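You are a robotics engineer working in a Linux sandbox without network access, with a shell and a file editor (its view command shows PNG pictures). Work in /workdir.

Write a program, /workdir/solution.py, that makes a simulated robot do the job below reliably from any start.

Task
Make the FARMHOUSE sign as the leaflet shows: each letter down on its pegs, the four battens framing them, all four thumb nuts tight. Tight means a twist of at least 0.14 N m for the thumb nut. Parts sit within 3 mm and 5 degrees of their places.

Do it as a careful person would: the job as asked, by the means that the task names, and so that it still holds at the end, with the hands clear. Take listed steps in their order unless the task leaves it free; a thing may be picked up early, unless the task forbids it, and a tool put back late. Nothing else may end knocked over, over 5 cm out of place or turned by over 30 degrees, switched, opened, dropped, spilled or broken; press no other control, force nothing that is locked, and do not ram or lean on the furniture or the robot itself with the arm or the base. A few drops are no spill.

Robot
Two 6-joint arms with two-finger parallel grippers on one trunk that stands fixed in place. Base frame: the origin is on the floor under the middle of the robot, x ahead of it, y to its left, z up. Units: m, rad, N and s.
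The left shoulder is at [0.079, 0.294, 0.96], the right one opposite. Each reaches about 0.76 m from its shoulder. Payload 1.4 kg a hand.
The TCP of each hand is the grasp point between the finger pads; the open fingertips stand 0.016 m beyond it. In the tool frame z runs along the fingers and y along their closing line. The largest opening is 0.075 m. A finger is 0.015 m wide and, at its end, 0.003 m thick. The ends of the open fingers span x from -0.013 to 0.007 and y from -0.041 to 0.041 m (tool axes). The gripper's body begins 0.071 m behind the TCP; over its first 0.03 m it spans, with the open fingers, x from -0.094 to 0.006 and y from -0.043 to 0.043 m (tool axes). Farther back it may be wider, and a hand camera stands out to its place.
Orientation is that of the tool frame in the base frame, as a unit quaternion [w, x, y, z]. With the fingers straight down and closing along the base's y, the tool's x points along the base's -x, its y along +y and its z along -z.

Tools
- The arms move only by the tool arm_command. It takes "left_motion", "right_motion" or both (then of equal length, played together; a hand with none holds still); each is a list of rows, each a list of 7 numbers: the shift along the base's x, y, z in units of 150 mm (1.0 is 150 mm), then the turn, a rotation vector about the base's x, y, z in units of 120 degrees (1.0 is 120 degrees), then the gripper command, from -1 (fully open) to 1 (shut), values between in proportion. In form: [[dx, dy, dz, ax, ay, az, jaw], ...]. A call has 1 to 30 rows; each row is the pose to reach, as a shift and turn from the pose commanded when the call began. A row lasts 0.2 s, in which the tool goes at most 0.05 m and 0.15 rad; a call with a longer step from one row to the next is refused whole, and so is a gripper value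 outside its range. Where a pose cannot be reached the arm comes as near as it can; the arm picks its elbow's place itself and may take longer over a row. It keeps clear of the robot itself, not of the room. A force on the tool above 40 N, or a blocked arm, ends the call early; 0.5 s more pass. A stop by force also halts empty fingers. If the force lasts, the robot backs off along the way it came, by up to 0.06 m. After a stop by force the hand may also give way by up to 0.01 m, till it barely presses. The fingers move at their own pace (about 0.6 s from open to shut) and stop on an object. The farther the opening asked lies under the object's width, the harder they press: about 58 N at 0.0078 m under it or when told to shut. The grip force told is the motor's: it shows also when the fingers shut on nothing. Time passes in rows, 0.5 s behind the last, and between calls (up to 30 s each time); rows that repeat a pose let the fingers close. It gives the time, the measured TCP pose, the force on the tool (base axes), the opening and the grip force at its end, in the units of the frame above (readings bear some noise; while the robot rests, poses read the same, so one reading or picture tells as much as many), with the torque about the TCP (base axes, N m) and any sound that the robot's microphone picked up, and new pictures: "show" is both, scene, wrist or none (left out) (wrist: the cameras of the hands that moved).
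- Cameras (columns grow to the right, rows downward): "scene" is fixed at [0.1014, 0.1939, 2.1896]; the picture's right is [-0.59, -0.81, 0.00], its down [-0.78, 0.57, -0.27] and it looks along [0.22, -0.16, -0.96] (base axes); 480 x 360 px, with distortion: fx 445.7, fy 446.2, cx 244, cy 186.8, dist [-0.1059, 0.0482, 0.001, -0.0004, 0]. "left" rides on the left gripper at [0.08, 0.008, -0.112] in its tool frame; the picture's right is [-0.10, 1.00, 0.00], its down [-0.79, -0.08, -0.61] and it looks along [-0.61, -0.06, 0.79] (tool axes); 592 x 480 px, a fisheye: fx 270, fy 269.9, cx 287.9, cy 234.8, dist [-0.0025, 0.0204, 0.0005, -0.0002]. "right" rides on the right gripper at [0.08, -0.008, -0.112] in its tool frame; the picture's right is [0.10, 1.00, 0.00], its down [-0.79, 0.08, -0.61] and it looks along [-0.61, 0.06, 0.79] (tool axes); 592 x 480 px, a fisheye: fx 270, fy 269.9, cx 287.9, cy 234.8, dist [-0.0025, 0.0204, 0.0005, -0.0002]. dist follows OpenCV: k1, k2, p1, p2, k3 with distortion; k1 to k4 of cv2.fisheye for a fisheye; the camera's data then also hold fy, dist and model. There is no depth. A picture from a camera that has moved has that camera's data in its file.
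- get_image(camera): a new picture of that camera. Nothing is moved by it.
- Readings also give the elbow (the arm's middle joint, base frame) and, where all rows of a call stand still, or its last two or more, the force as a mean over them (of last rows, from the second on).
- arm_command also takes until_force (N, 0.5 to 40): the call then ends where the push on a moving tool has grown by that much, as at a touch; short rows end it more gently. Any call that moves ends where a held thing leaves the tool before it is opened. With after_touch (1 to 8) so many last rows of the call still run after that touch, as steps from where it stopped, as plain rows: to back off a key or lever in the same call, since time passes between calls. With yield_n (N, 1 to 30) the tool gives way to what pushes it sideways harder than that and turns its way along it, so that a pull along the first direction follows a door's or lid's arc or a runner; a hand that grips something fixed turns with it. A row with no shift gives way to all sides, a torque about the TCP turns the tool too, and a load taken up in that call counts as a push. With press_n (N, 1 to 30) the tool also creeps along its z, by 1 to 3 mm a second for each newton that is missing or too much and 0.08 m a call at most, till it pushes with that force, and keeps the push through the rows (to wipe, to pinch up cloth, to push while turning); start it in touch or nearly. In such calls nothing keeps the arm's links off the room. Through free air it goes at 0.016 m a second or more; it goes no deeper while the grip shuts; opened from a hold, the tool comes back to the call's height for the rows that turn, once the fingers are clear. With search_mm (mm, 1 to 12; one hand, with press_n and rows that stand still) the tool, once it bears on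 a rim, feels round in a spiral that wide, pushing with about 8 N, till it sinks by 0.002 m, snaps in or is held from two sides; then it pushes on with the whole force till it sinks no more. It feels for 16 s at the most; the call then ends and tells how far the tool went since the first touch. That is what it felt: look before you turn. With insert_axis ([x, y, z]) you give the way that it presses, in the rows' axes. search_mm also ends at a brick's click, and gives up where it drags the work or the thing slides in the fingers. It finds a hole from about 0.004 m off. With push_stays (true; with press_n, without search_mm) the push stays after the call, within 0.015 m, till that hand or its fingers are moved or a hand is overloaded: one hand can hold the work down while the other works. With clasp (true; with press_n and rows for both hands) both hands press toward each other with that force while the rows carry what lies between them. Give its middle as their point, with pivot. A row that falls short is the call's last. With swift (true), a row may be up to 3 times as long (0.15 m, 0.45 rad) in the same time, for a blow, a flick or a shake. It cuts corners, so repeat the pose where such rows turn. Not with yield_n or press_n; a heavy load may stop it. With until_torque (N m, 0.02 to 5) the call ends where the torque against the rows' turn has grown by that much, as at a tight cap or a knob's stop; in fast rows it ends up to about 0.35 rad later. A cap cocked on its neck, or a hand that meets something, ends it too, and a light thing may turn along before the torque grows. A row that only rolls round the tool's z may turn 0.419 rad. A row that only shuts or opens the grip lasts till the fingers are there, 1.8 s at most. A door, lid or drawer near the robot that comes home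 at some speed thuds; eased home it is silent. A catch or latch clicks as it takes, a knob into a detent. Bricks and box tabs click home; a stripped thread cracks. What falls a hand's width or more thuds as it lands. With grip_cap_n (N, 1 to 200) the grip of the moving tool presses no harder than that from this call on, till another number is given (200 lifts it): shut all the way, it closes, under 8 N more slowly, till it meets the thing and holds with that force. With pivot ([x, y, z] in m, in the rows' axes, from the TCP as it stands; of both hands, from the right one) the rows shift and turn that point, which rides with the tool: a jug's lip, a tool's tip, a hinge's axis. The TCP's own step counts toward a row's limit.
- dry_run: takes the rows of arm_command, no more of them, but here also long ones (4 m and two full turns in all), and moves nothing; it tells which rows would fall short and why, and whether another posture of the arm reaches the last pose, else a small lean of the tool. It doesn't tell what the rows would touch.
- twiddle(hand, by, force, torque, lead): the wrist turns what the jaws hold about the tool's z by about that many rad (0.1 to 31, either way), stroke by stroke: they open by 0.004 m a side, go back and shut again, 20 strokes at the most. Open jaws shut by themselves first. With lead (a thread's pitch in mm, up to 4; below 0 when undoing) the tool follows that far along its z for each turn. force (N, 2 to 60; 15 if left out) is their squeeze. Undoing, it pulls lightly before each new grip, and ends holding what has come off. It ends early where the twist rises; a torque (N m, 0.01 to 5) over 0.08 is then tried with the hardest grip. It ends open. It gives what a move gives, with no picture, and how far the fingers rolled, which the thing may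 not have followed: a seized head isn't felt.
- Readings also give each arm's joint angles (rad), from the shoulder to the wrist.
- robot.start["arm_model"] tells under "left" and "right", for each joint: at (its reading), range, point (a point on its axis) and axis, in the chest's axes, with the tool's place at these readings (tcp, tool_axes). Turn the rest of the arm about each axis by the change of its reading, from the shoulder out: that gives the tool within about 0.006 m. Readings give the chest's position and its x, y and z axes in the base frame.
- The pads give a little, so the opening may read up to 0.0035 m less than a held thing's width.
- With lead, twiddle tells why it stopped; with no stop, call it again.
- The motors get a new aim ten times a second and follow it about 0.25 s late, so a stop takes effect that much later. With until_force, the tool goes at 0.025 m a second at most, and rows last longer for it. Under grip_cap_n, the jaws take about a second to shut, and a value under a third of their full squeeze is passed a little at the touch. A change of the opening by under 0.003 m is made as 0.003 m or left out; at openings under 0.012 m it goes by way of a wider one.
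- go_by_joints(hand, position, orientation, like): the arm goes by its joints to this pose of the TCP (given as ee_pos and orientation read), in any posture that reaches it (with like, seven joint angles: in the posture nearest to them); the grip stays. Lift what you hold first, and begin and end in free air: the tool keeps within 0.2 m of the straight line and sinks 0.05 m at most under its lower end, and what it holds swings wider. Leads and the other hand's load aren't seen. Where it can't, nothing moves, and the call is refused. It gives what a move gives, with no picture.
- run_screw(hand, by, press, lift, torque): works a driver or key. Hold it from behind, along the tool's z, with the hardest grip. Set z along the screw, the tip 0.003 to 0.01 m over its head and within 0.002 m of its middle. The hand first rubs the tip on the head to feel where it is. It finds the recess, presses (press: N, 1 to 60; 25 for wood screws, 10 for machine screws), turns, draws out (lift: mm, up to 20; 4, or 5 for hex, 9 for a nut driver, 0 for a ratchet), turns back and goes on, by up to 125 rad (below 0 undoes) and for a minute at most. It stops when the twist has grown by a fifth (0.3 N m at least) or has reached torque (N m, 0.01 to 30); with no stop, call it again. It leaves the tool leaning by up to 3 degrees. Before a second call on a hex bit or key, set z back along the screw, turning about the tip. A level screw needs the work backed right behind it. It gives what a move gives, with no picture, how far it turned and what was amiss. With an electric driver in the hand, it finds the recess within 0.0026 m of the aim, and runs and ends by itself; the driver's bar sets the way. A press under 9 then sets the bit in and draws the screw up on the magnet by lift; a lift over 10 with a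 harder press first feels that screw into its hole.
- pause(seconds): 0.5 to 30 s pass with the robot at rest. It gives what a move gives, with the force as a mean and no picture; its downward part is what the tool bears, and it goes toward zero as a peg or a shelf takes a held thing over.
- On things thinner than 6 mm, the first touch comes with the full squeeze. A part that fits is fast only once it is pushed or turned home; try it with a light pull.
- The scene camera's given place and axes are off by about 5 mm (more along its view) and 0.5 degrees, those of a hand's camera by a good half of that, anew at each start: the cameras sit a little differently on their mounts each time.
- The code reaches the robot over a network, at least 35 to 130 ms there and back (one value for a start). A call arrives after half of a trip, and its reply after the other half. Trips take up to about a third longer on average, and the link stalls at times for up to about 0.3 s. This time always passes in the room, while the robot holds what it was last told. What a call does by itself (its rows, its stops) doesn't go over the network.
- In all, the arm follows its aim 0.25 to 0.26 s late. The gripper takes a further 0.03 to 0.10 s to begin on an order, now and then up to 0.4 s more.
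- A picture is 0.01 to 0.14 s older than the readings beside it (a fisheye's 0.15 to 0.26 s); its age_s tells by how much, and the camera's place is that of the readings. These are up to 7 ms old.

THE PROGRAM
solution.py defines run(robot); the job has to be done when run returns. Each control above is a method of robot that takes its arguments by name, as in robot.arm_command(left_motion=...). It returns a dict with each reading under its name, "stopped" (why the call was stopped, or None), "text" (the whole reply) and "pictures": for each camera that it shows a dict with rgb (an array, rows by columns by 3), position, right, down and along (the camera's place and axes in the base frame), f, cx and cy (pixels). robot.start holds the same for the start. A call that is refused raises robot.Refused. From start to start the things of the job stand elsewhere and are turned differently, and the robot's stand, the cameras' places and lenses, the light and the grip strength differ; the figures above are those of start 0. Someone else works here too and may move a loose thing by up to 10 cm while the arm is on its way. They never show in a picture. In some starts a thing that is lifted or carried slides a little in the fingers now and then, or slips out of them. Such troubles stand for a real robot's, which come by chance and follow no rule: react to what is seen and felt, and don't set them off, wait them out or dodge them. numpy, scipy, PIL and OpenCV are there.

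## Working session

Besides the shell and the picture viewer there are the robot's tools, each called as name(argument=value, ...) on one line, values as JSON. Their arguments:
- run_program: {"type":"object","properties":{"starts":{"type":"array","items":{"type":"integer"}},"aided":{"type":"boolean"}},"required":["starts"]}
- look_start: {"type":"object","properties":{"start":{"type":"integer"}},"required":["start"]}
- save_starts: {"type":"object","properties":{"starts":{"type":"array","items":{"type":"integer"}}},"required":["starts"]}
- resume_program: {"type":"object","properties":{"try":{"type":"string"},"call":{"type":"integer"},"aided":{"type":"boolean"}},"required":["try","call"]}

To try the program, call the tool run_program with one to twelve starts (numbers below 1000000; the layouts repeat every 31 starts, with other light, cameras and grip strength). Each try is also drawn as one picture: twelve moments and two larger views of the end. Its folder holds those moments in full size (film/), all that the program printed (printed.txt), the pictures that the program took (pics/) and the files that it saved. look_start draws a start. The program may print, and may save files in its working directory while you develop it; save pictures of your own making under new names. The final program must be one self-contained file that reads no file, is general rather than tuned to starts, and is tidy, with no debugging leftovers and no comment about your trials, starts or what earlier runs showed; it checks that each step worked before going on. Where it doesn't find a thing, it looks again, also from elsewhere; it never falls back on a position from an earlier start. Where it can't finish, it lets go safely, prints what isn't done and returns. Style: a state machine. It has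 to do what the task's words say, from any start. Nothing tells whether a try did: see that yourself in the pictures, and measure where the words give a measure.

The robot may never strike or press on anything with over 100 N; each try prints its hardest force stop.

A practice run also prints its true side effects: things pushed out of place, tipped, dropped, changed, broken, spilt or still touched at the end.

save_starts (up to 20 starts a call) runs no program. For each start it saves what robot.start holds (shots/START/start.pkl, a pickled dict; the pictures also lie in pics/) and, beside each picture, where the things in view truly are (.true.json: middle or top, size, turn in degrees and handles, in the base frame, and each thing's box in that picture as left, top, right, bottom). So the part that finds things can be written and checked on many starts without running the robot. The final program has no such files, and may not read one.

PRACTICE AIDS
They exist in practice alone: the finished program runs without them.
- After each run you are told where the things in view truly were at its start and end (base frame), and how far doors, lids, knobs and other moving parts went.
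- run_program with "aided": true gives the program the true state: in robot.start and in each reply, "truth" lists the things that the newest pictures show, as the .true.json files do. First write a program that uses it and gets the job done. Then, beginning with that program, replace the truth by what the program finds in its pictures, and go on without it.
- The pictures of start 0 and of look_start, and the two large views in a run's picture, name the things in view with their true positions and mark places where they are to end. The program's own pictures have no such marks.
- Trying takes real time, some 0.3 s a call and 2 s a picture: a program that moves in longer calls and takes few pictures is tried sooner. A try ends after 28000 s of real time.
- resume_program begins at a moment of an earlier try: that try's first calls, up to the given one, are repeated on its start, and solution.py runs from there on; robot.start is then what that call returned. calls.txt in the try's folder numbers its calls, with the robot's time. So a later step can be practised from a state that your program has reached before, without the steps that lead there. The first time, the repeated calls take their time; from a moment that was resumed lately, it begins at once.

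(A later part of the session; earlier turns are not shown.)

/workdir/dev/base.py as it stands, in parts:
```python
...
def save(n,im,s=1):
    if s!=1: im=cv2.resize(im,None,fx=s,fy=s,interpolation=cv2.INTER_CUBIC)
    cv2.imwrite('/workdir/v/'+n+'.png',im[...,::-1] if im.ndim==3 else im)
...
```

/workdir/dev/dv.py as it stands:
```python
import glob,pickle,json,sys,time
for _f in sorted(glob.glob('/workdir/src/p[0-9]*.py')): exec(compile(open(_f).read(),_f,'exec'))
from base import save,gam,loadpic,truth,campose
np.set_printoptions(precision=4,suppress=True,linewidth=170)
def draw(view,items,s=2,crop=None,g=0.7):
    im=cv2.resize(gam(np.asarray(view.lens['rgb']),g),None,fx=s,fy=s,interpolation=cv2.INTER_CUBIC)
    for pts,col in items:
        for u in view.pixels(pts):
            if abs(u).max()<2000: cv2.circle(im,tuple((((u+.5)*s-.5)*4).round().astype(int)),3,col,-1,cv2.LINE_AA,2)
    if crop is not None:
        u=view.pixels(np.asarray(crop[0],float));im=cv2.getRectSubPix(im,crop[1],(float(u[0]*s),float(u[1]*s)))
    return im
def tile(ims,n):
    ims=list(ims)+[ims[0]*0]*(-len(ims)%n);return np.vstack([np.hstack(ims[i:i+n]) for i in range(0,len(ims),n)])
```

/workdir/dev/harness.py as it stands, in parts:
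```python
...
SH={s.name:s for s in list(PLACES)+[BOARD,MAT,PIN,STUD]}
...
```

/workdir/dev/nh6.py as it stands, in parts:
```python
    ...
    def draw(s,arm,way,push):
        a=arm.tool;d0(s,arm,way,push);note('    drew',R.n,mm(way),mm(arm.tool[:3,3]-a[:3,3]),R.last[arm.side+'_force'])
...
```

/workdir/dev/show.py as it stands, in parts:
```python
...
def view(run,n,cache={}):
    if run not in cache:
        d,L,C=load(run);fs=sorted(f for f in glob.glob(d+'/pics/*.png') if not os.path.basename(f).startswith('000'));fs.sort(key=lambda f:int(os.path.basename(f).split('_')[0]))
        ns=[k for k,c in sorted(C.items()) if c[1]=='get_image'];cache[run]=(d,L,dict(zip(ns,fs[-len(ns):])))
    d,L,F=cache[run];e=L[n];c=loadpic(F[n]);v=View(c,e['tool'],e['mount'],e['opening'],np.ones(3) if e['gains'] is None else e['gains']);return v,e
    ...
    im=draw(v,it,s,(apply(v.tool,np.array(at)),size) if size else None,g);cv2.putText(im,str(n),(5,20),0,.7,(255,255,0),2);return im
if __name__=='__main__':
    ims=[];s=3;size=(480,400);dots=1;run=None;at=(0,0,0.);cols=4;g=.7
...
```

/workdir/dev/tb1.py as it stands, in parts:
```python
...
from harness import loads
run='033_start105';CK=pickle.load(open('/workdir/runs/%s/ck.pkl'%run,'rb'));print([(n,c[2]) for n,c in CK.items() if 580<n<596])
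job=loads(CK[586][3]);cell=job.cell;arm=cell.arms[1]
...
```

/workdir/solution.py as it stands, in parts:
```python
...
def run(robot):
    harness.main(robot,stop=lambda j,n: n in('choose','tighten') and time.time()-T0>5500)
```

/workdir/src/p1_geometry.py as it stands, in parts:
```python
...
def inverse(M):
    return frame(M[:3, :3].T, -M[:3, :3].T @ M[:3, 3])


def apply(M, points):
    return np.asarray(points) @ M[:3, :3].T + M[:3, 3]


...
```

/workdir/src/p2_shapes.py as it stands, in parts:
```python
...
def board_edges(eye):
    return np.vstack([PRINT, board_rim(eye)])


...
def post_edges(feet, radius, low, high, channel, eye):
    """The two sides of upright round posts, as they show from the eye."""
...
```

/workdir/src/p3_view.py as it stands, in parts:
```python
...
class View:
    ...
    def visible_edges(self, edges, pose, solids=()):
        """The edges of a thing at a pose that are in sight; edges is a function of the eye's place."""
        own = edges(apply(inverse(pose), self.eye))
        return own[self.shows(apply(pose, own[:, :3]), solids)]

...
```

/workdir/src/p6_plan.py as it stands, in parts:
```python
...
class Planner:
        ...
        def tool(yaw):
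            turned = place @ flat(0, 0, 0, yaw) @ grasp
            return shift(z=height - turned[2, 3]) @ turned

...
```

View /workdir/v/o.png

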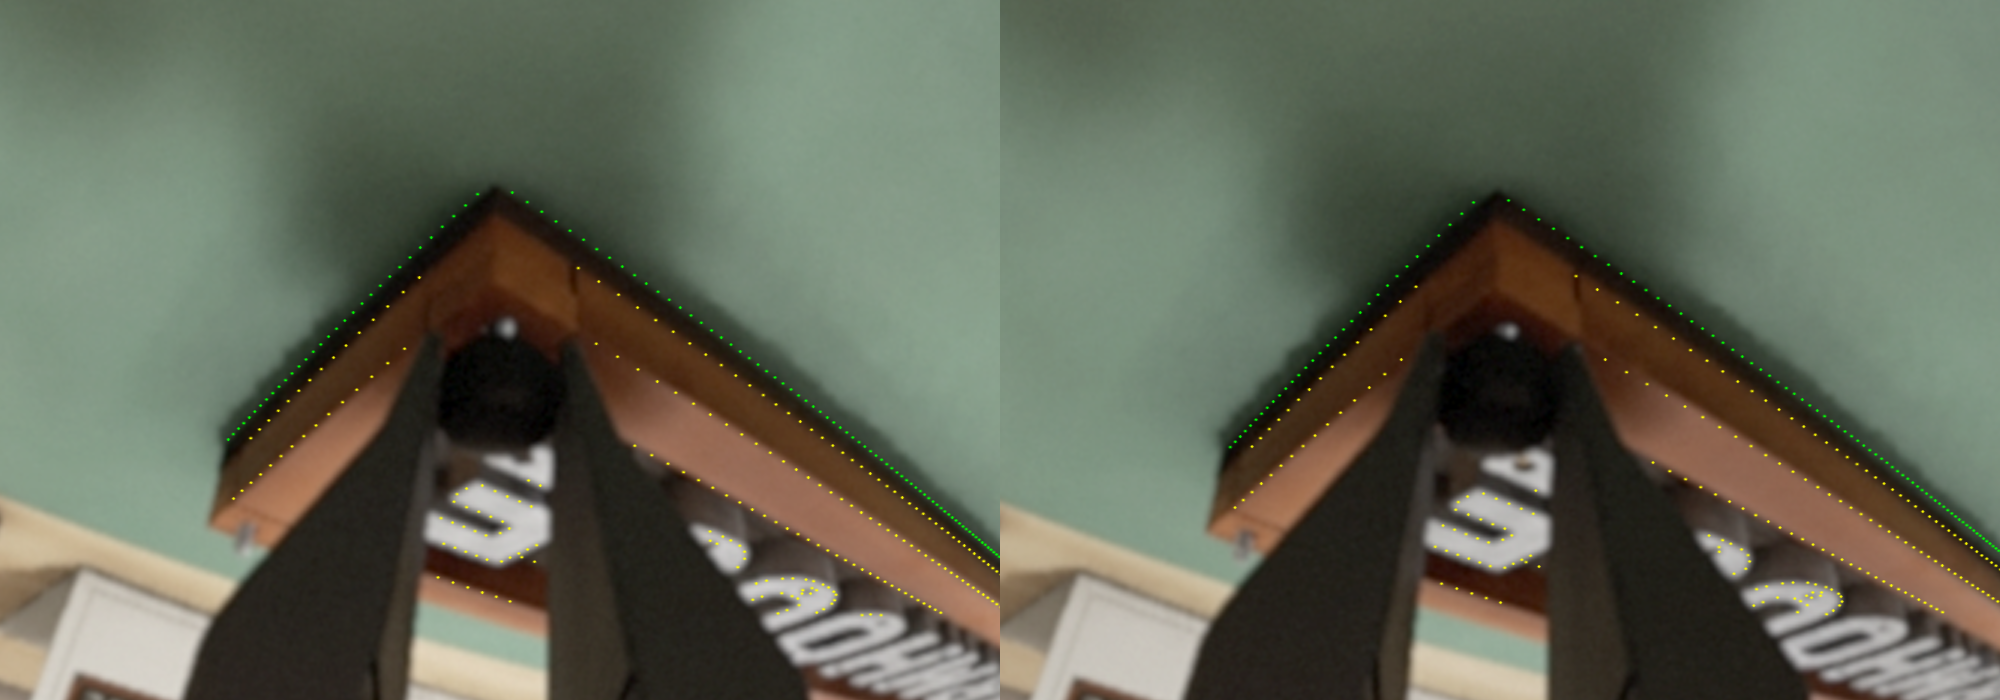

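```bash
cd /workdir/dev; cat > tb3.py <<'EOF'
from show import *
def lmk(e):
    so=[(SH[a],b) for a,b in e['solids']]
    return so,[(s,p) for s,p in so if s is not NUT and any(norm(p[:3,3]-q[:3,3])<1e-6 for q in PLACES[s])]
def over(run,n,tool=None,s=3,size=(1000,900),at=(0.01,0,0.02)):
    v,e=view(run,n);so,lm=lmk(e)
    if tool is not None: v.tool=tool
    ed=lambda eye:np.vstack([board_edges(eye),post_edges(STUDS, STUD_RADIUS, 3 * MM, 26 * MM, ANY, eye),post_edges(PEGS, PEG_RADIUS, 4 * MM, 11 * MM, BRASS, eye)])
    it=[(v.visible_edges(ed,np.eye(4),so)[:,:3],(255,0,0))]
    for sh,p in lm: it.append((apply(p,v.visible_edges(sh.edges,p,[s for s in so if s[1] is not p])[::2,:3]),(255,255,0)))
    for name,p0,p in e['fits'][:1]:
        if p is not None: p=v.tool@inverse(e['tool'])@p;it.append((apply(p,v.visible_edges(SH[name].close_edges,p)[:,:3]),(0,255,0)))
    im=draw(v,it,s,(apply(v.tool,np.array(at)),size));cv2.putText(im,run[-3:]+':'+str(n),(5,20),0,.7,(255,255,0),2);return im
if __name__=='__main__':
    ims=[over('033_start'+a.split(':')[0],int(a.split(':')[1])) for a in sys.argv[1:]]
    save('o',tile(ims,2))
EOF
python3 tb3.py 113:361 118:410 102:370 116:313
```

```text
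(no output)
```

View /workdir/v/o.png

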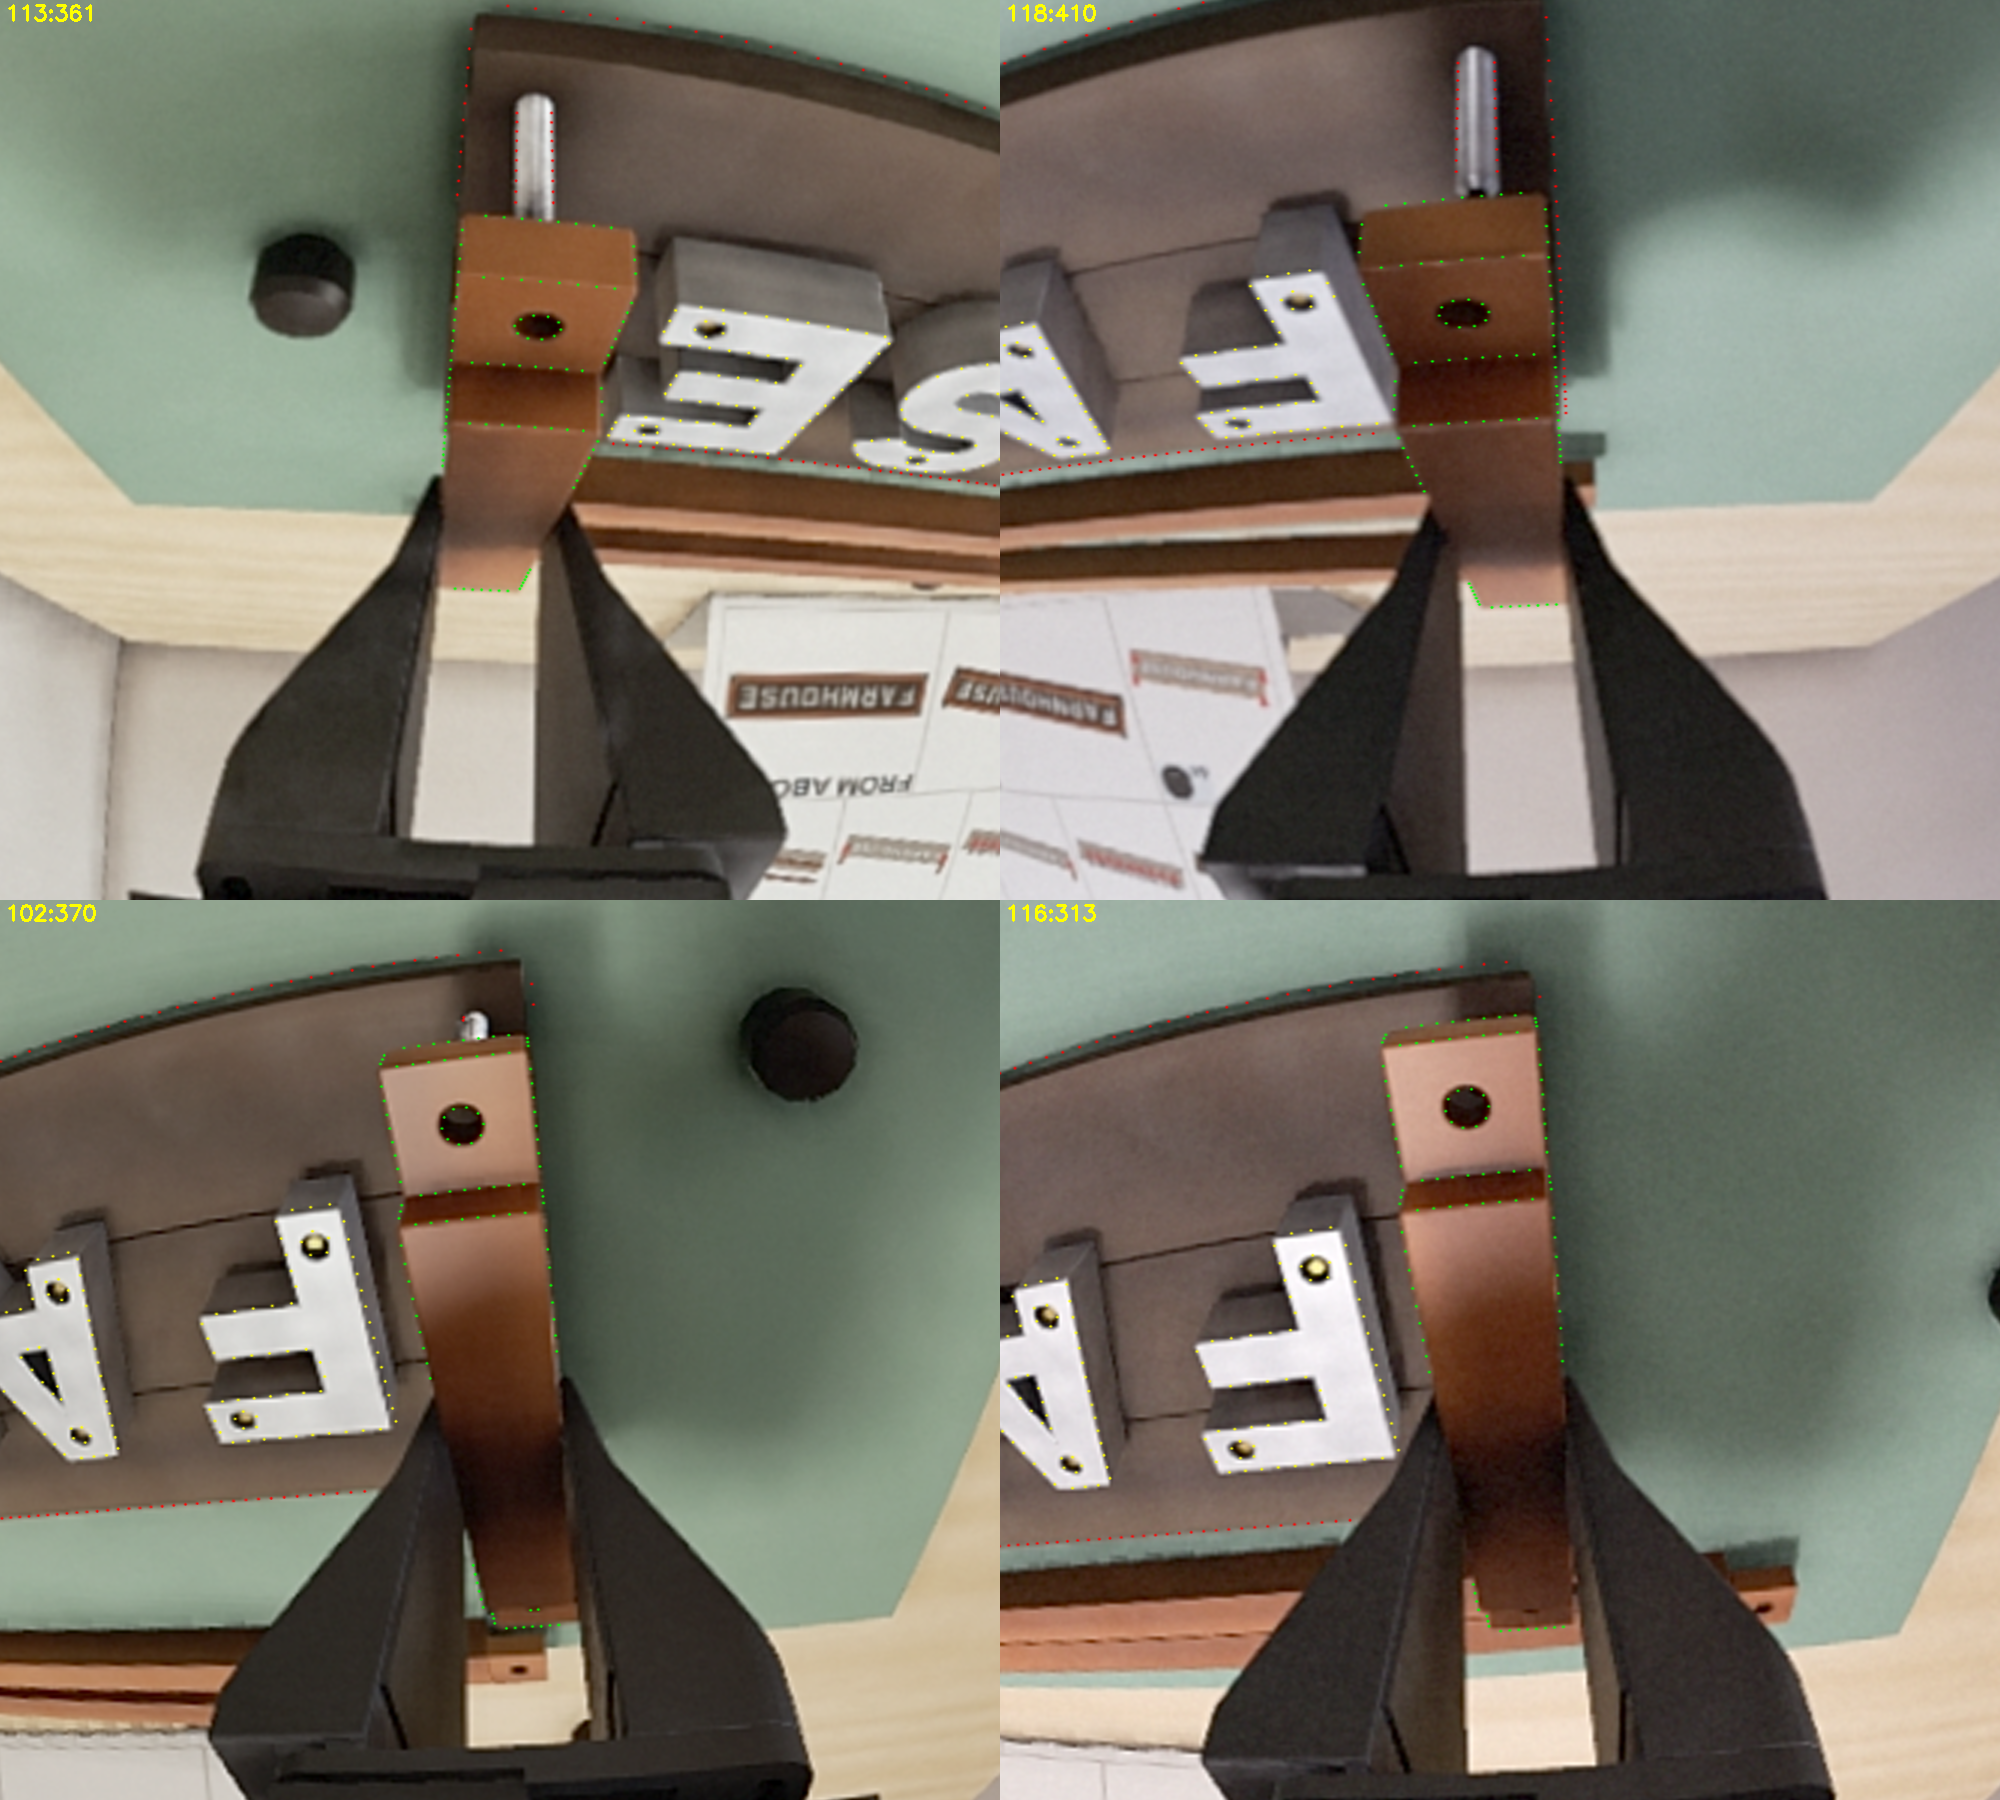

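```bash
cd /workdir; wc -l src/*.py; cat src/p1*.py src/p2*.py
```

```text
   144 src/p1_geometry.py
   343 src/p2_shapes.py
   169 src/p3_view.py
   282 src/p4_find.py
   347 src/p5_robot.py
   582 src/p6_plan.py
   199 src/p7_cell.py
   592 src/p8_job.py
  2658 total
"""Builds the FARMHOUSE sign: nine letters, two short battens, two long battens, four thumb nuts.

Every part is found in the hand cameras' pictures, measured again in the fingers and steered onto
its pegs or studs against the board as the same picture shows it. Lengths are in metres and angles
in radians; the shapes of the parts are written in millimetres.
"""
import cv2
import numpy as np
from numpy.linalg import norm

MM = 0.001
DEG = np.pi / 180
UP = np.array([0.0, 0.0, 1.0])
SIDES = ("left", "right")


# ---------------------------------------------------------------- rigid motions

def turn(vector):
    return cv2.Rodrigues(np.asarray(vector, float))[0]


def turn_vector(R):
    w = np.array([R[2, 1] - R[1, 2], R[0, 2] - R[2, 0], R[1, 0] - R[0, 1]]) / 2
    sine, cosine = norm(w), (np.trace(R) - 1) / 2
    if cosine < -0.99:
        return cv2.Rodrigues(R)[0].ravel()
    return w * (np.arctan2(sine, cosine) / sine if sine > 1e-12 else 1.0)


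def frame(R=None, at=None):
    M = np.eye(4)
    if R is not None:
        M[:3, :3] = R
    if at is not None:
        M[:3, 3] = at
    return M


def shift(x=0.0, y=0.0, z=0.0):
    return frame(at=(x, y, z))


def flat(x, y, z, yaw):
    return frame(turn(UP * yaw), (x, y, z))


def small(d):
    """The motion for six numbers: a shift and a turn vector."""
    return frame(turn(d[3:6]), d[:3])


def six(M):
    return np.r_[M[:3, 3], turn_vector(M[:3, :3])]


def inverse(M):
    return frame(M[:3, :3].T, -M[:3, :3].T @ M[:3, 3])


def apply(M, points):
    return np.asarray(points) @ M[:3, :3].T + M[:3, 3]


def between(A, B, share):
    R = turn(share * turn_vector(B[:3, :3] @ A[:3, :3].T)) @ A[:3, :3]
    return frame(R, A[:3, 3] + share * (B[:3, 3] - A[:3, 3]))


def yaw_of(M):
    return np.arctan2(M[1, 0], M[0, 0])


def tilt_of(M):
    return np.arccos(np.clip(M[2, 2], -1, 1))


def wrap(angle):
    return (angle + np.pi) % (2 * np.pi) - np.pi


def unit(v):
    return v / (norm(v, axis=-1, keepdims=True) + 1e-12)


def spiral(count):
    """Level points that cover the plane evenly, from the middle outward."""
    return np.sqrt(count) * np.array([np.cos(2.4 * count), np.sin(2.4 * count), 0])


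def quaternion(R):
    v = turn_vector(R)
    return [float(a) for a in np.r_[np.cos(norm(v) / 2), unit(v) * np.sin(norm(v) / 2)]]


# ---------------------------------------------------------------- the arm's links

DOWN = np.diag([-1.0, 1.0, -1.0])
JOINT_AXES = np.array([[0, 0, 1], [0, 1, 0], [0, 1, 0], [0, 1, 0], [1, 0, 0], [0, 0, 1]], float)
JOINT_POINTS = np.array([[60, 0, 0], [80, 0, 0], [80, 0, 264], [325, 0, 324], [325, 0, 250], [325, 0, 250]]) * MM
TOOL_AT_ZERO = frame(DOWN, np.array([281, 0, 83.7]) * MM)
SHOULDER = {"left": np.array([0, 0.3, 0.96]), "right": np.array([0, -0.3, 0.96])}
UPPER_ARM, FOREARM, WRIST = 0.264, np.hypot(0.245, 0.06), 0.074
ELBOW_STRAIGHT = -np.arctan2(0.245, 0.06)
JOINT_LOW = np.array([-1.9, -1.0, ELBOW_STRAIGHT + 0.3, -177.5 * DEG, -87.5 * DEG, -117.5 * DEG])
JOINT_HIGH = np.array([1.9, 1.9, 1.3, -2.5 * DEG, 87.5 * DEG, 117.5 * DEG])


def forward(side, q, with_jacobian=False):
    M = frame(at=SHOULDER[side])
    axes, points = [], []
    for axis, point, angle in zip(JOINT_AXES, JOINT_POINTS, q):
        axes.append(M[:3, :3] @ axis)
        points.append(apply(M, point))
        R = turn(axis * angle)
        M = M @ frame(R, point - R @ point)
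    M = M @ TOOL_AT_ZERO
    if not with_jacobian:
        return M
    return M, np.vstack([np.cross(axes, M[:3, 3] - np.array(points)).T, np.transpose(axes)])


def backward(side, M):
    """The joint angles of a tool pose, elbow up; beyond its reach the arm is taken as stretched."""
    R = M[:3, :3] @ DOWN
    wrist = M[:3, 3] - SHOULDER[side] + R @ (JOINT_POINTS[5] - TOOL_AT_ZERO[:3, 3]) - JOINT_POINTS[0]
    swing = np.arctan2(wrist[1], wrist[0])
    Q = turn(-swing * UP) @ R
    pitch = np.arctan2(Q[0, 2], Q[2, 2])
    x = np.hypot(wrist[0], wrist[1]) - 0.02 + WRIST * np.sin(pitch)
    z = wrist[2] + WRIST * np.cos(pitch)
    a, b = UPPER_ARM, FOREARM
    d = np.clip(np.hypot(x, z), 0.05, a + b - 1e-9)
    shoulder = np.arctan2(x, z) - np.arccos((a * a + d * d - b * b) / (2 * a * d))
    elbow = np.pi - np.arccos((a * a + b * b - d * d) / (2 * a * b)) + ELBOW_STRAIGHT
    return np.array([swing, shoulder, elbow, pitch - shoulder - elbow,
                     -np.arcsin(np.clip(Q[1, 2], -1, 1)), np.arctan2(Q[1, 0], Q[1, 1])])


def pointing(yaw, pitch=0.0, lean=0.0):
    """Fingers down, the camera looking toward yaw; pitch lifts the fingers that way, lean sideways."""
    return turn(UP * yaw) @ turn([0, -pitch, 0]) @ turn([lean, 0, 0]) @ DOWN


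# ---------------------------------------------------------------- the shapes of the parts

# An edge is sought in one channel, a mix of red, green and blue; ANY takes any change of colour.
RED, GREEN, TIN, ORANGE, BRASS, LIGHT, DIM, ANY = range(8)
CHANNELS = np.array([(1, 0, 0), (0, 1, 0), (-0.5, 1.5, -2), (-1.3, 1.8, 0), (-1, -1, 2), (1 / 3, 1 / 3, 1 / 3),
                     (-1, 0, 0), (0, 0, 0)])
ANY_CHANGE = np.array([(1 / 3, 1 / 3, 1 / 3), (1.5, -1.5, 0), (0.5, 0.5, -1)])


def arc(x, y, radius, start, end, pieces):
    angles = np.linspace(start, end, pieces + 1) * DEG
    return list(zip(x + radius * np.cos(angles), y + radius * np.sin(angles)))


def twice(points):
    return points + [(-x, -y) for x, y in points]


def box(length, width, x=0.0):
    return [(x + a * length / 2, b * width / 2) for a, b in ((-1, -1), (1, -1), (1, 1), (-1, 1))]


def edges_along(points, channel, step, margin=1.0, closed=True):
    """Samples of a line in mm, as rows: place, direction, channel.

    In the picture the channel has to rise toward the line's right.
    """
    points = np.asarray(points, float)
    rows = []
    for a, b in zip(points if closed else points[:-1], np.roll(points, -1, 0)):
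        length = norm(b - a)
        end = min(margin, length / 2)
        count = max(1, round((length - 2 * end) / step))
        for s in end + (np.arange(count) + 0.5) * (length - 2 * end) / count:
            rows.append(np.r_[(a + s / length * (b - a)) * MM, (b - a) / length, channel])
    return np.array(rows)


def at_height(points, z):
    return np.c_[np.asarray(points, float), np.full(len(points), z)]


def hole_edges(x, y, z, channel):
    return edges_along(at_height(arc(x, y, HOLE / 2, 360, 0, 10)[:-1], z), channel, 2.0)


def moved(edges, M):
    return np.c_[apply(M, edges[:, :3]), edges[:, 3:6] @ M[:3, :3].T, edges[:, 6:]]


class Shape:
    """An outline drawn out to a height, with its origin in the middle."""

    GRID, BORDER = 0.5, 12.0

    def __init__(self, name, kind, loops, height, holes, grips, symmetric=False):
        self.name, self.kind, self.loops, self.symmetric = name, kind, loops, symmetric
        self.height = height * MM
        self.holes = np.array(holes, float) * MM
        self.grips = grips
        self.outline = np.array(loops[0], float) * MM
        self.radius = norm(self.outline, axis=1).max()
        self.corner = np.array(loops[0], float).min(0) - self.BORDER
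        columns, rows = (-2 * self.corner / self.GRID + 1).astype(int)
        inside = np.zeros((rows, columns), np.uint8)
        polygons = [np.int32((np.array(loop) - self.corner) / self.GRID * 16) for loop in loops]
        cv2.fillPoly(inside, polygons, 1, shift=4)
        gap = cv2.distanceTransform(1 - inside, cv2.DIST_L2, 5) - cv2.distanceTransform(inside, cv2.DIST_L2, 5)
        self.gaps = gap * self.GRID * MM
        self.rim = edges_along(at_height(loops[0], -height / 2), ANY, 6.0, 0.0)[:, :3]

    def gap(self, points):
        """The distance of points from the solid, below zero within it."""
        cell = (points[..., :2] / MM - self.corner) / self.GRID
        near = np.clip(cell, 0, np.array(self.gaps.shape[::-1]) - 1)
        index = np.rint(near).astype(int)
        level = self.gaps[index[..., 1], index[..., 0]] + norm(cell - near, axis=-1) * self.GRID * MM
        return np.maximum(level, np.abs(points[..., 2]) - self.height / 2)

    def edges(self, eye):
        """The edges that show from an eye in the part's frame."""
        raise NotImplementedError

    def close_edges(self, eye):
        """The edges for a close look at a part that is known to be there, whatever lies behind it."""
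        edges = self.edges(eye)
        return np.c_[edges[:, :6], np.full(len(edges), ANY)]


WORD = "FARMHOUSE"
HOLE = 6.0
LETTER_PITCH, LETTER_HEIGHT = 60.0, 16.0
BATTEN_WIDTH, BATTEN_HEIGHT = 20.0, 18.0
BOARD_LENGTH, BOARD_WIDTH, BOARD_HEIGHT = 600.0, 134.0, 10.0
STUD_X, STUD_Y = 290.0, 57.0
PEG_HEIGHT, PEG_RADIUS = 14.5 * MM, 2.4 * MM
STUD_HEIGHT, STUD_RADIUS = 28.0 * MM, 2.5 * MM
MAT_HEIGHT = 8.0 * MM
MAT_Z = -BOARD_HEIGHT * MM
TABLE_Z = MAT_Z - MAT_HEIGHT

HALF_S = [(22.2, 16.8), (19, 22.7), (14.8, 26.2), (10.2, 28.3), (5, 29), (-5, 29), (-10.6, 28.1), (-15.6, 25.7),
          (-19.6, 21.8), (-22.2, 16.8), (-23, 11.2), (-22.1, 5.6), (-19.5, 0.5), (-15.6, -3.2), (-10.5, -5.7),
          (-5, -6.3), (5.1, -6.2), (8.9, -7.4), (10.8, -11.4), (8.7, -15.3), (5.1, -16.3), (-5.1, -16.3),
          (-8.7, -15.3), (-10.9, -11.5)]
BOWL = arc(-5, -11, 18, 180, 270, 3) + arc(5, -11, 18, 270, 360, 3)
INNER_BOWL = arc(5, -11, 5, 360, 270, 2) + arc(-5, -11, 5, 270, 180, 2)
OUTLINES = {
    "F": [[(-21.5, -29), (-8.5, -29), (-8.5, -8), (14.5, -8), (14.5, 4), (-8.5, 4), (-8.5, 16), (21.5, 16),
           (21.5, 29), (-21.5, 29)]],
    "A": [[(-24, -29), (-10, -29), (-7.25, -18), (7.25, -18), (10, -29), (24, -29), (8, 29), (-8, 29)],
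          [(4.5, -7), (-4.5, -7), (0, 11)]],
    "R": [[(-23, -29), (-10, -29), (-10, -8), (-4, -8), (8, -29), (23, -29), (10.4, -7.1)]
          + arc(7, 6, 14, -60, 0, 2) + arc(7, 15, 14, 0, 90, 3) + [(-23, 29)],
          [(7, 4), (-10, 4), (-10, 17), (7, 17)]],
    "M": [[(-25, -29), (-12.5, -29), (-12.5, 5), (-4, -19), (4, -19), (12.5, 5), (12.5, -29), (25, -29),
           (25, 29), (10, 29), (0, 0), (-10, 29), (-25, 29)]],
    "H": [twice([(-23, -29), (-10, -29), (-10, -6), (10, -6), (10, -29), (23, -29)])],
    "O": [twice(BOWL), twice(INNER_BOWL)],
    "U": [BOWL + [(23, 29), (10, 29)] + INNER_BOWL + [(-10, 29), (-23, 29)]],
    "S": [twice(HALF_S)],
    "E": [[(-21.5, -29), (21.5, -29), (21.5, -16), (-8.5, -16), (-8.5, -6), (14.5, -6), (14.5, 6), (-8.5, 6),
           (-8.5, 16), (21.5, 16), (21.5, 29), (-21.5, 29)]],
}
LETTER_HOLES = {
    "F": [(-15, -21), (13.5, 22.5)], "A": [(-15, -21), (0, 21)], "R": [(11, -21), (-16.5, 21.5)],
    "M": [(-18.8, -21), (18, 22)], "H": [(-16.5, -21), (16.5, 21)], "O": [(0, -22.5), (0, 22.5)],
    "U": [(0, -22.5), (-16.5, 21)], "S": [(0, -22.5), (0, 22.5)], "E": [(13.5, -22.5), (13.5, 22.5)],
}
# A grip is: x and y of its middle, the direction in which the fingers close (degrees), its width.
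LETTER_GRIPS = {
    "F": [(-3.5, -2, 0, 36), (-15, 0, 90, 58)],
    "A": [(9, 0, 90, 58), (-9, 0, 90, 58)],
    "R": [(-1, 9, 0, 44), (-16, 0, 90, 58)],
    "M": [(0, 0, 0, 50), (-18.5, 0, 90, 58), (18.5, 0, 90, 58)],
    "H": [(0, 0, 0, 46), (-16.5, 0, 90, 58), (16.5, 0, 90, 58)],
    "O": [(0, 0, 0, 46), (0, 0, 90, 58)],
    "U": [(0, 0, 0, 46)],
    "S": [(0, 0, 90, 58), (0, 14, 0, 45), (0, -14, 0, 45)],
    "E": [(-3.5, 0, 0, 36), (-3, 0, 90, 58)],
}


class Letter(Shape):
    def __init__(self, name):
        super().__init__(name, "letter", OUTLINES[name], LETTER_HEIGHT, LETTER_HOLES[name], LETTER_GRIPS[name],
                         symmetric=name in "HOS")
        top = LETTER_HEIGHT / 2
        self.face = np.vstack([edges_along(at_height(loop, top), TIN, 2.0) for loop in self.loops])
        self.bores = np.vstack([hole_edges(x, y, top, TIN) for x, y in LETTER_HOLES[name]])
        self.size = len(self.face) + len(self.bores)

    def edges(self, eye):
        return np.vstack([self.face, self.bores])

    def close_edges(self, eye):
        channels = np.r_[np.full(len(self.face), ANY), np.full(len(self.bores), DIM)]
        return np.c_[self.edges(eye)[:, :6], channels]


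LETTERS = {name: Letter(name) for name in WORD}


def letter_place(name):
    """Where a letter belongs, in the board's frame: its top's middle, x along the word."""
    return shift((WORD.index(name) - 4) * LETTER_PITCH * MM, 0, LETTER_HEIGHT * MM / 2)


BOARD = Shape("board", "board", [box(BOARD_LENGTH, BOARD_WIDTH)], BOARD_HEIGHT, [], [])
PRINT = np.vstack([edges_along(at_height(np.array(loop) + letter_place(name)[:2, 3] / MM, 0), RED, 3.0, 1.5)
                   for name in WORD for loop in OUTLINES[name]])
BOARD_RIM = edges_along(at_height(BOARD.loops[0], 0), GREEN, 4.0, 3.0)
PEGS = np.vstack([apply(letter_place(name), at_height(LETTERS[name].holes, -LETTER_HEIGHT * MM / 2)) for name in WORD])
STUDS = np.array([[a * STUD_X, b * STUD_Y, 0] for a in (-1, 1) for b in (-1, 1)]) * MM
MAT = Shape("mat", "mat", [box(860, 340)], MAT_HEIGHT / MM, [], [])
MAT_PLACE = shift(0, 3 * MM, MAT_Z - MAT_HEIGHT / 2)
MAT_EDGE = MAT_PLACE[1, 3] + MAT.outline[:, 1].max()
PIN = Shape("pin", "pin", [arc(0, 0, 2.5, 0, 360, 8)[:-1]], 2 * PEG_HEIGHT / MM, [], [])
STUD = Shape("stud", "pin", [arc(0, 0, 5.5, 0, 360, 8)[:-1]], 2 * STUD_HEIGHT / MM, [], [])


def board_rim(eye):
    """The board's outline against the mat: its upper edge on the far sides, its lower on the near ones."""
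    rim = BOARD_RIM.copy()
    rim[(np.cross(rim[:, 3:6], UP) * (eye - rim[:, :3])).sum(1) > 0, 2] = MAT_Z
    return rim


def board_edges(eye):
    return np.vstack([PRINT, board_rim(eye)])


class Batten(Shape):
    """A batten with a half lap and a hole at each end; the lap is its lower or its upper half."""

    def __init__(self, name, length, lap_below, grips):
        end, half, top = length / 2, BATTEN_WIDTH / 2, BATTEN_HEIGHT / 2
        holes = [(-end + half, 0), (end - half, 0)]
        super().__init__(name, name, [box(length, BATTEN_WIDTH)], BATTEN_HEIGHT, holes, grips, symmetric=True)
        self.lap_top = 0.0 if lap_below else top
        up, step = (1 if lap_below else -1), end - BATTEN_WIDTH
        self.blocks = np.array([[(-step, -half, -top), (step, half, top)],
                                [(-end, -half, self.lap_top - top), (end, half, self.lap_top)]]) * MM
        profile = np.array([(-end, 0, -top), (end, 0, -top), (end, 0, 0), (step, 0, 0), (step, 0, top),
                            (-step, 0, top), (-step, 0, 0), (-end, 0, 0)])[::up] * [1, 1, up]
        across = np.array([0, 1.0, 0])
        normals = np.cross(across, unit(np.roll(profile, -1, 0) - profile))
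        rows = []
        for a, b, normal, before in zip(profile, np.roll(profile, -1, 0), normals, np.roll(normals, 1, 0)):
            for start, stop, left, right in ((a - half * across, b - half * across, -across, normal),
                                             (b + half * across, a + half * across, across, normal),
                                             (a + half * across, a - half * across, before, normal)):
                line = edges_along([start, stop], ORANGE, 2.0 if norm(stop - start) < 30 else 3.0, 1.5, closed=False)
                rows.append(np.c_[line, np.tile(np.r_[left, right], (len(line), 1))])
        self.corners = np.vstack(rows)
        self.bores = np.vstack([hole_edges(x, y, self.lap_top, DIM) for x, y in holes])

    def crossed(self, points, ways):
        """Which rays from points on the surface pass through the batten."""
        low, high = self.blocks[:, None, 0] + 0.3 * MM, self.blocks[:, None, 1] - 0.3 * MM
        a, b = (low - points) / (ways + 1e-12), (high - points) / (ways + 1e-12)
        return (np.maximum(np.minimum(a, b).max(2), 0) < np.maximum(a, b).min(2)).any(0)

    def edges(self, eye):
        """Outer edges where one face shows, and creases where a side shows below a top."""
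        edges, left, right = self.corners[:, :7].copy(), self.corners[:, 7:10], self.corners[:, 10:]
        sight = unit(eye - edges[:, :3])
        on_left, on_right = (left * sight).sum(1), (right * sight).sum(1)
        outer = (on_left * on_right < 0) & ~self.crossed(edges[:, :3], -sight)
        crease = (np.minimum(on_left, on_right) > 0.15) & (np.maximum(left[:, 2], right[:, 2]) > 0.5)
        edges[np.where(crease, right[:, 2] > 0.5, on_right > 0), 3:6] *= -1
        edges[crease, 6] = DIM
        edges = np.vstack([edges[outer | crease], self.bores])
        return edges[~self.crossed(edges[:, :3], unit(eye - edges[:, :3]))]

    def close_edges(self, eye):
        edges = super().close_edges(eye)
        return edges[np.abs(edges[:, 0] - eye[0]) < 0.25]


SHORT = Batten("short batten", BOARD_WIDTH, True, [(0, 0, 90, BATTEN_WIDTH)])
LONG = Batten("long batten", BOARD_LENGTH, False, [(x, 0, 90, BATTEN_WIDTH) for x in (245, -245, 225, -225, 262, -262)])


class Nut(Shape):
    """A thumb nut: two round bodies, the knob and the collar. It can lie at each of the TILTS."""

    # Radius and height as they show: against a bright ground, black looks smaller than it is.
    PROFILE = [(3, -8.4), (6.9, -8.4), (6.9, -3.7), (10.5, -3.7), (10.5, 5), (8.3, 8), (4, 8.5)]
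    TILTS = np.array([0, 54, 90, 122, 180]) * DEG
    WIDTH = 21 * MM
    # Between the fingers its outline shows it this much nearer than it is.
    NEARER = 2.2 * MM

    def __init__(self):
        super().__init__("thumb nut", "nut", [arc(0, 0, 11, 0, 360, 16)[:-1]], 18.0, [(0, 0)], [])
        self.rings = [at_height(arc(0, 0, radius, 0, 360, 24)[:-1], z) for radius, z in self.PROFILE]
        self.bodies = [np.vstack(self.rings[3:]), np.vstack(self.rings[1:3])]
        self.rim = np.vstack(self.bodies)[::2] * 1.06 * MM
        self.bore = edges_along(self.rings[0][::-2], LIGHT, 1.0, 0.0)

    def edges(self, eye):
        """The outline against what lies behind, and the bore if that shows."""
        ahead = unit(eye)
        right = unit(np.cross([0.36, 0.48, 0.8] if abs(ahead[2]) < 0.3 else [1, 0, 0], ahead))
        plane = np.array([right, np.cross(ahead, right)])

        def on_plane(points):
            return np.float32((points - eye) @ plane.T / ((eye - points) @ ahead)[:, None] * norm(eye) / MM)

        hulls = [body[cv2.convexHull(on_plane(body * MM), returnPoints=False)[:, 0]] for body in self.bodies]
        rows = [self.bore] if ahead[2] < -0.5 else []
        for own, other in (hulls, hulls[::-1]):
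            edges, cover = edges_along(own, LIGHT, 1.5, 0.0), on_plane(other * MM)
            rows.append(edges[[cv2.pointPolygonTest(cover, at.tolist(), True) < -0.3 for at in on_plane(edges[:, :3])]])
        return np.vstack(rows)


NUT = Nut()


def floor_at(point):
    """The height of the board, the mat or the table under a point."""
    for solid, place, height in ((BOARD, np.eye(4), 0.0), (MAT, MAT_PLACE, MAT_Z)):
        if (np.abs(point[:2] - place[:2, 3]) < solid.outline.max(0) + 3 * MM).all():
            return height
    return TABLE_Z


def lying(shape, R, point, way=UP):
    """The pose, turned by R, in which a part touches its floor, on a line through a point."""
    def at(floor):
        return point + way * (floor - (shape.rim @ R[2]).min() - point[2]) / way[2]

    return frame(R, at(floor_at(at(MAT_Z))))


def resting(shape, pose, eye=None):
    """The pose in which a part lies squarely on its floor, if it nearly does; it keeps its line of sight."""
    centre, tilt = pose[:3, 3], tilt_of(pose)
    stable = NUT.TILTS[np.abs(NUT.TILTS - tilt).argmin()] if shape is NUT else 0.0
    R = turn(unit(np.cross(UP, pose[:3, 2])) * (stable - tilt)) @ pose[:3, :3]
    rest = lying(shape, R, centre, UP if eye is None else eye - centre)
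    return pose if abs(rest[2, 3] - centre[2]) > 13 * MM or (shape is not NUT and tilt > 4 * DEG) else rest


def post_edges(feet, radius, low, high, channel, eye):
    """The two sides of upright round posts, as they show from the eye."""
    rows = []
    for foot in feet:
        toward = unit((eye - foot) * [1, 1, 0])
        across = np.cross(UP, toward)
        for z in np.arange(low, high, 2 * MM):
            for sign in (1, -1):
                rows.append(np.r_[foot + sign * radius * across + z * UP, sign * UP, channel])
    return np.array(rows)


# One finger in the tool's frame, with the jaws shut: the outer edge on the camera's side, and the
# far edge of its pad.
FINGER_BACK = np.array([(6.5, 2.0, 15.6), (6.5, 2.9, 12), (6.5, 4.9, 0), (6.5, 7, -12), (6.5, 12.9, -26),
                        (6.5, 18.2, -38), (6.5, 24, -56)])
FINGER_PAD = np.array([(4.5, 0, 16), (-4.5, 0, 16), (-8.5, 0, 13), (-21.5, 0.4, -0.5), (-35.5, 1.3, -16),
                       (-52, 2.2, -34)])


def finger_edges(opening):
    rows = []
    for sign in (1, -1):
        for line, way in ((FINGER_BACK[:-1], -sign), (FINGER_PAD[:-1], sign)):
            line = (line + [0, opening / MM / 2, 0]) * [1, sign, 1]
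            rows.append(edges_along(line[::way], LIGHT, 1.5, 0.3, closed=False))
    return np.vstack(rows)


def nominal_mount(side):
    """The hand camera in the tool's frame."""
    s = 1 if side == "left" else -1
    u, _, v = np.linalg.svd(np.array([[-0.0985 * s, 0.995, 0], [-0.787, -0.078 * s, -0.612],
                                      [-0.609, -0.060 * s, 0.791]]).T)
    return frame(u @ v, (0.08, 0.008 * s, -0.1113))
```

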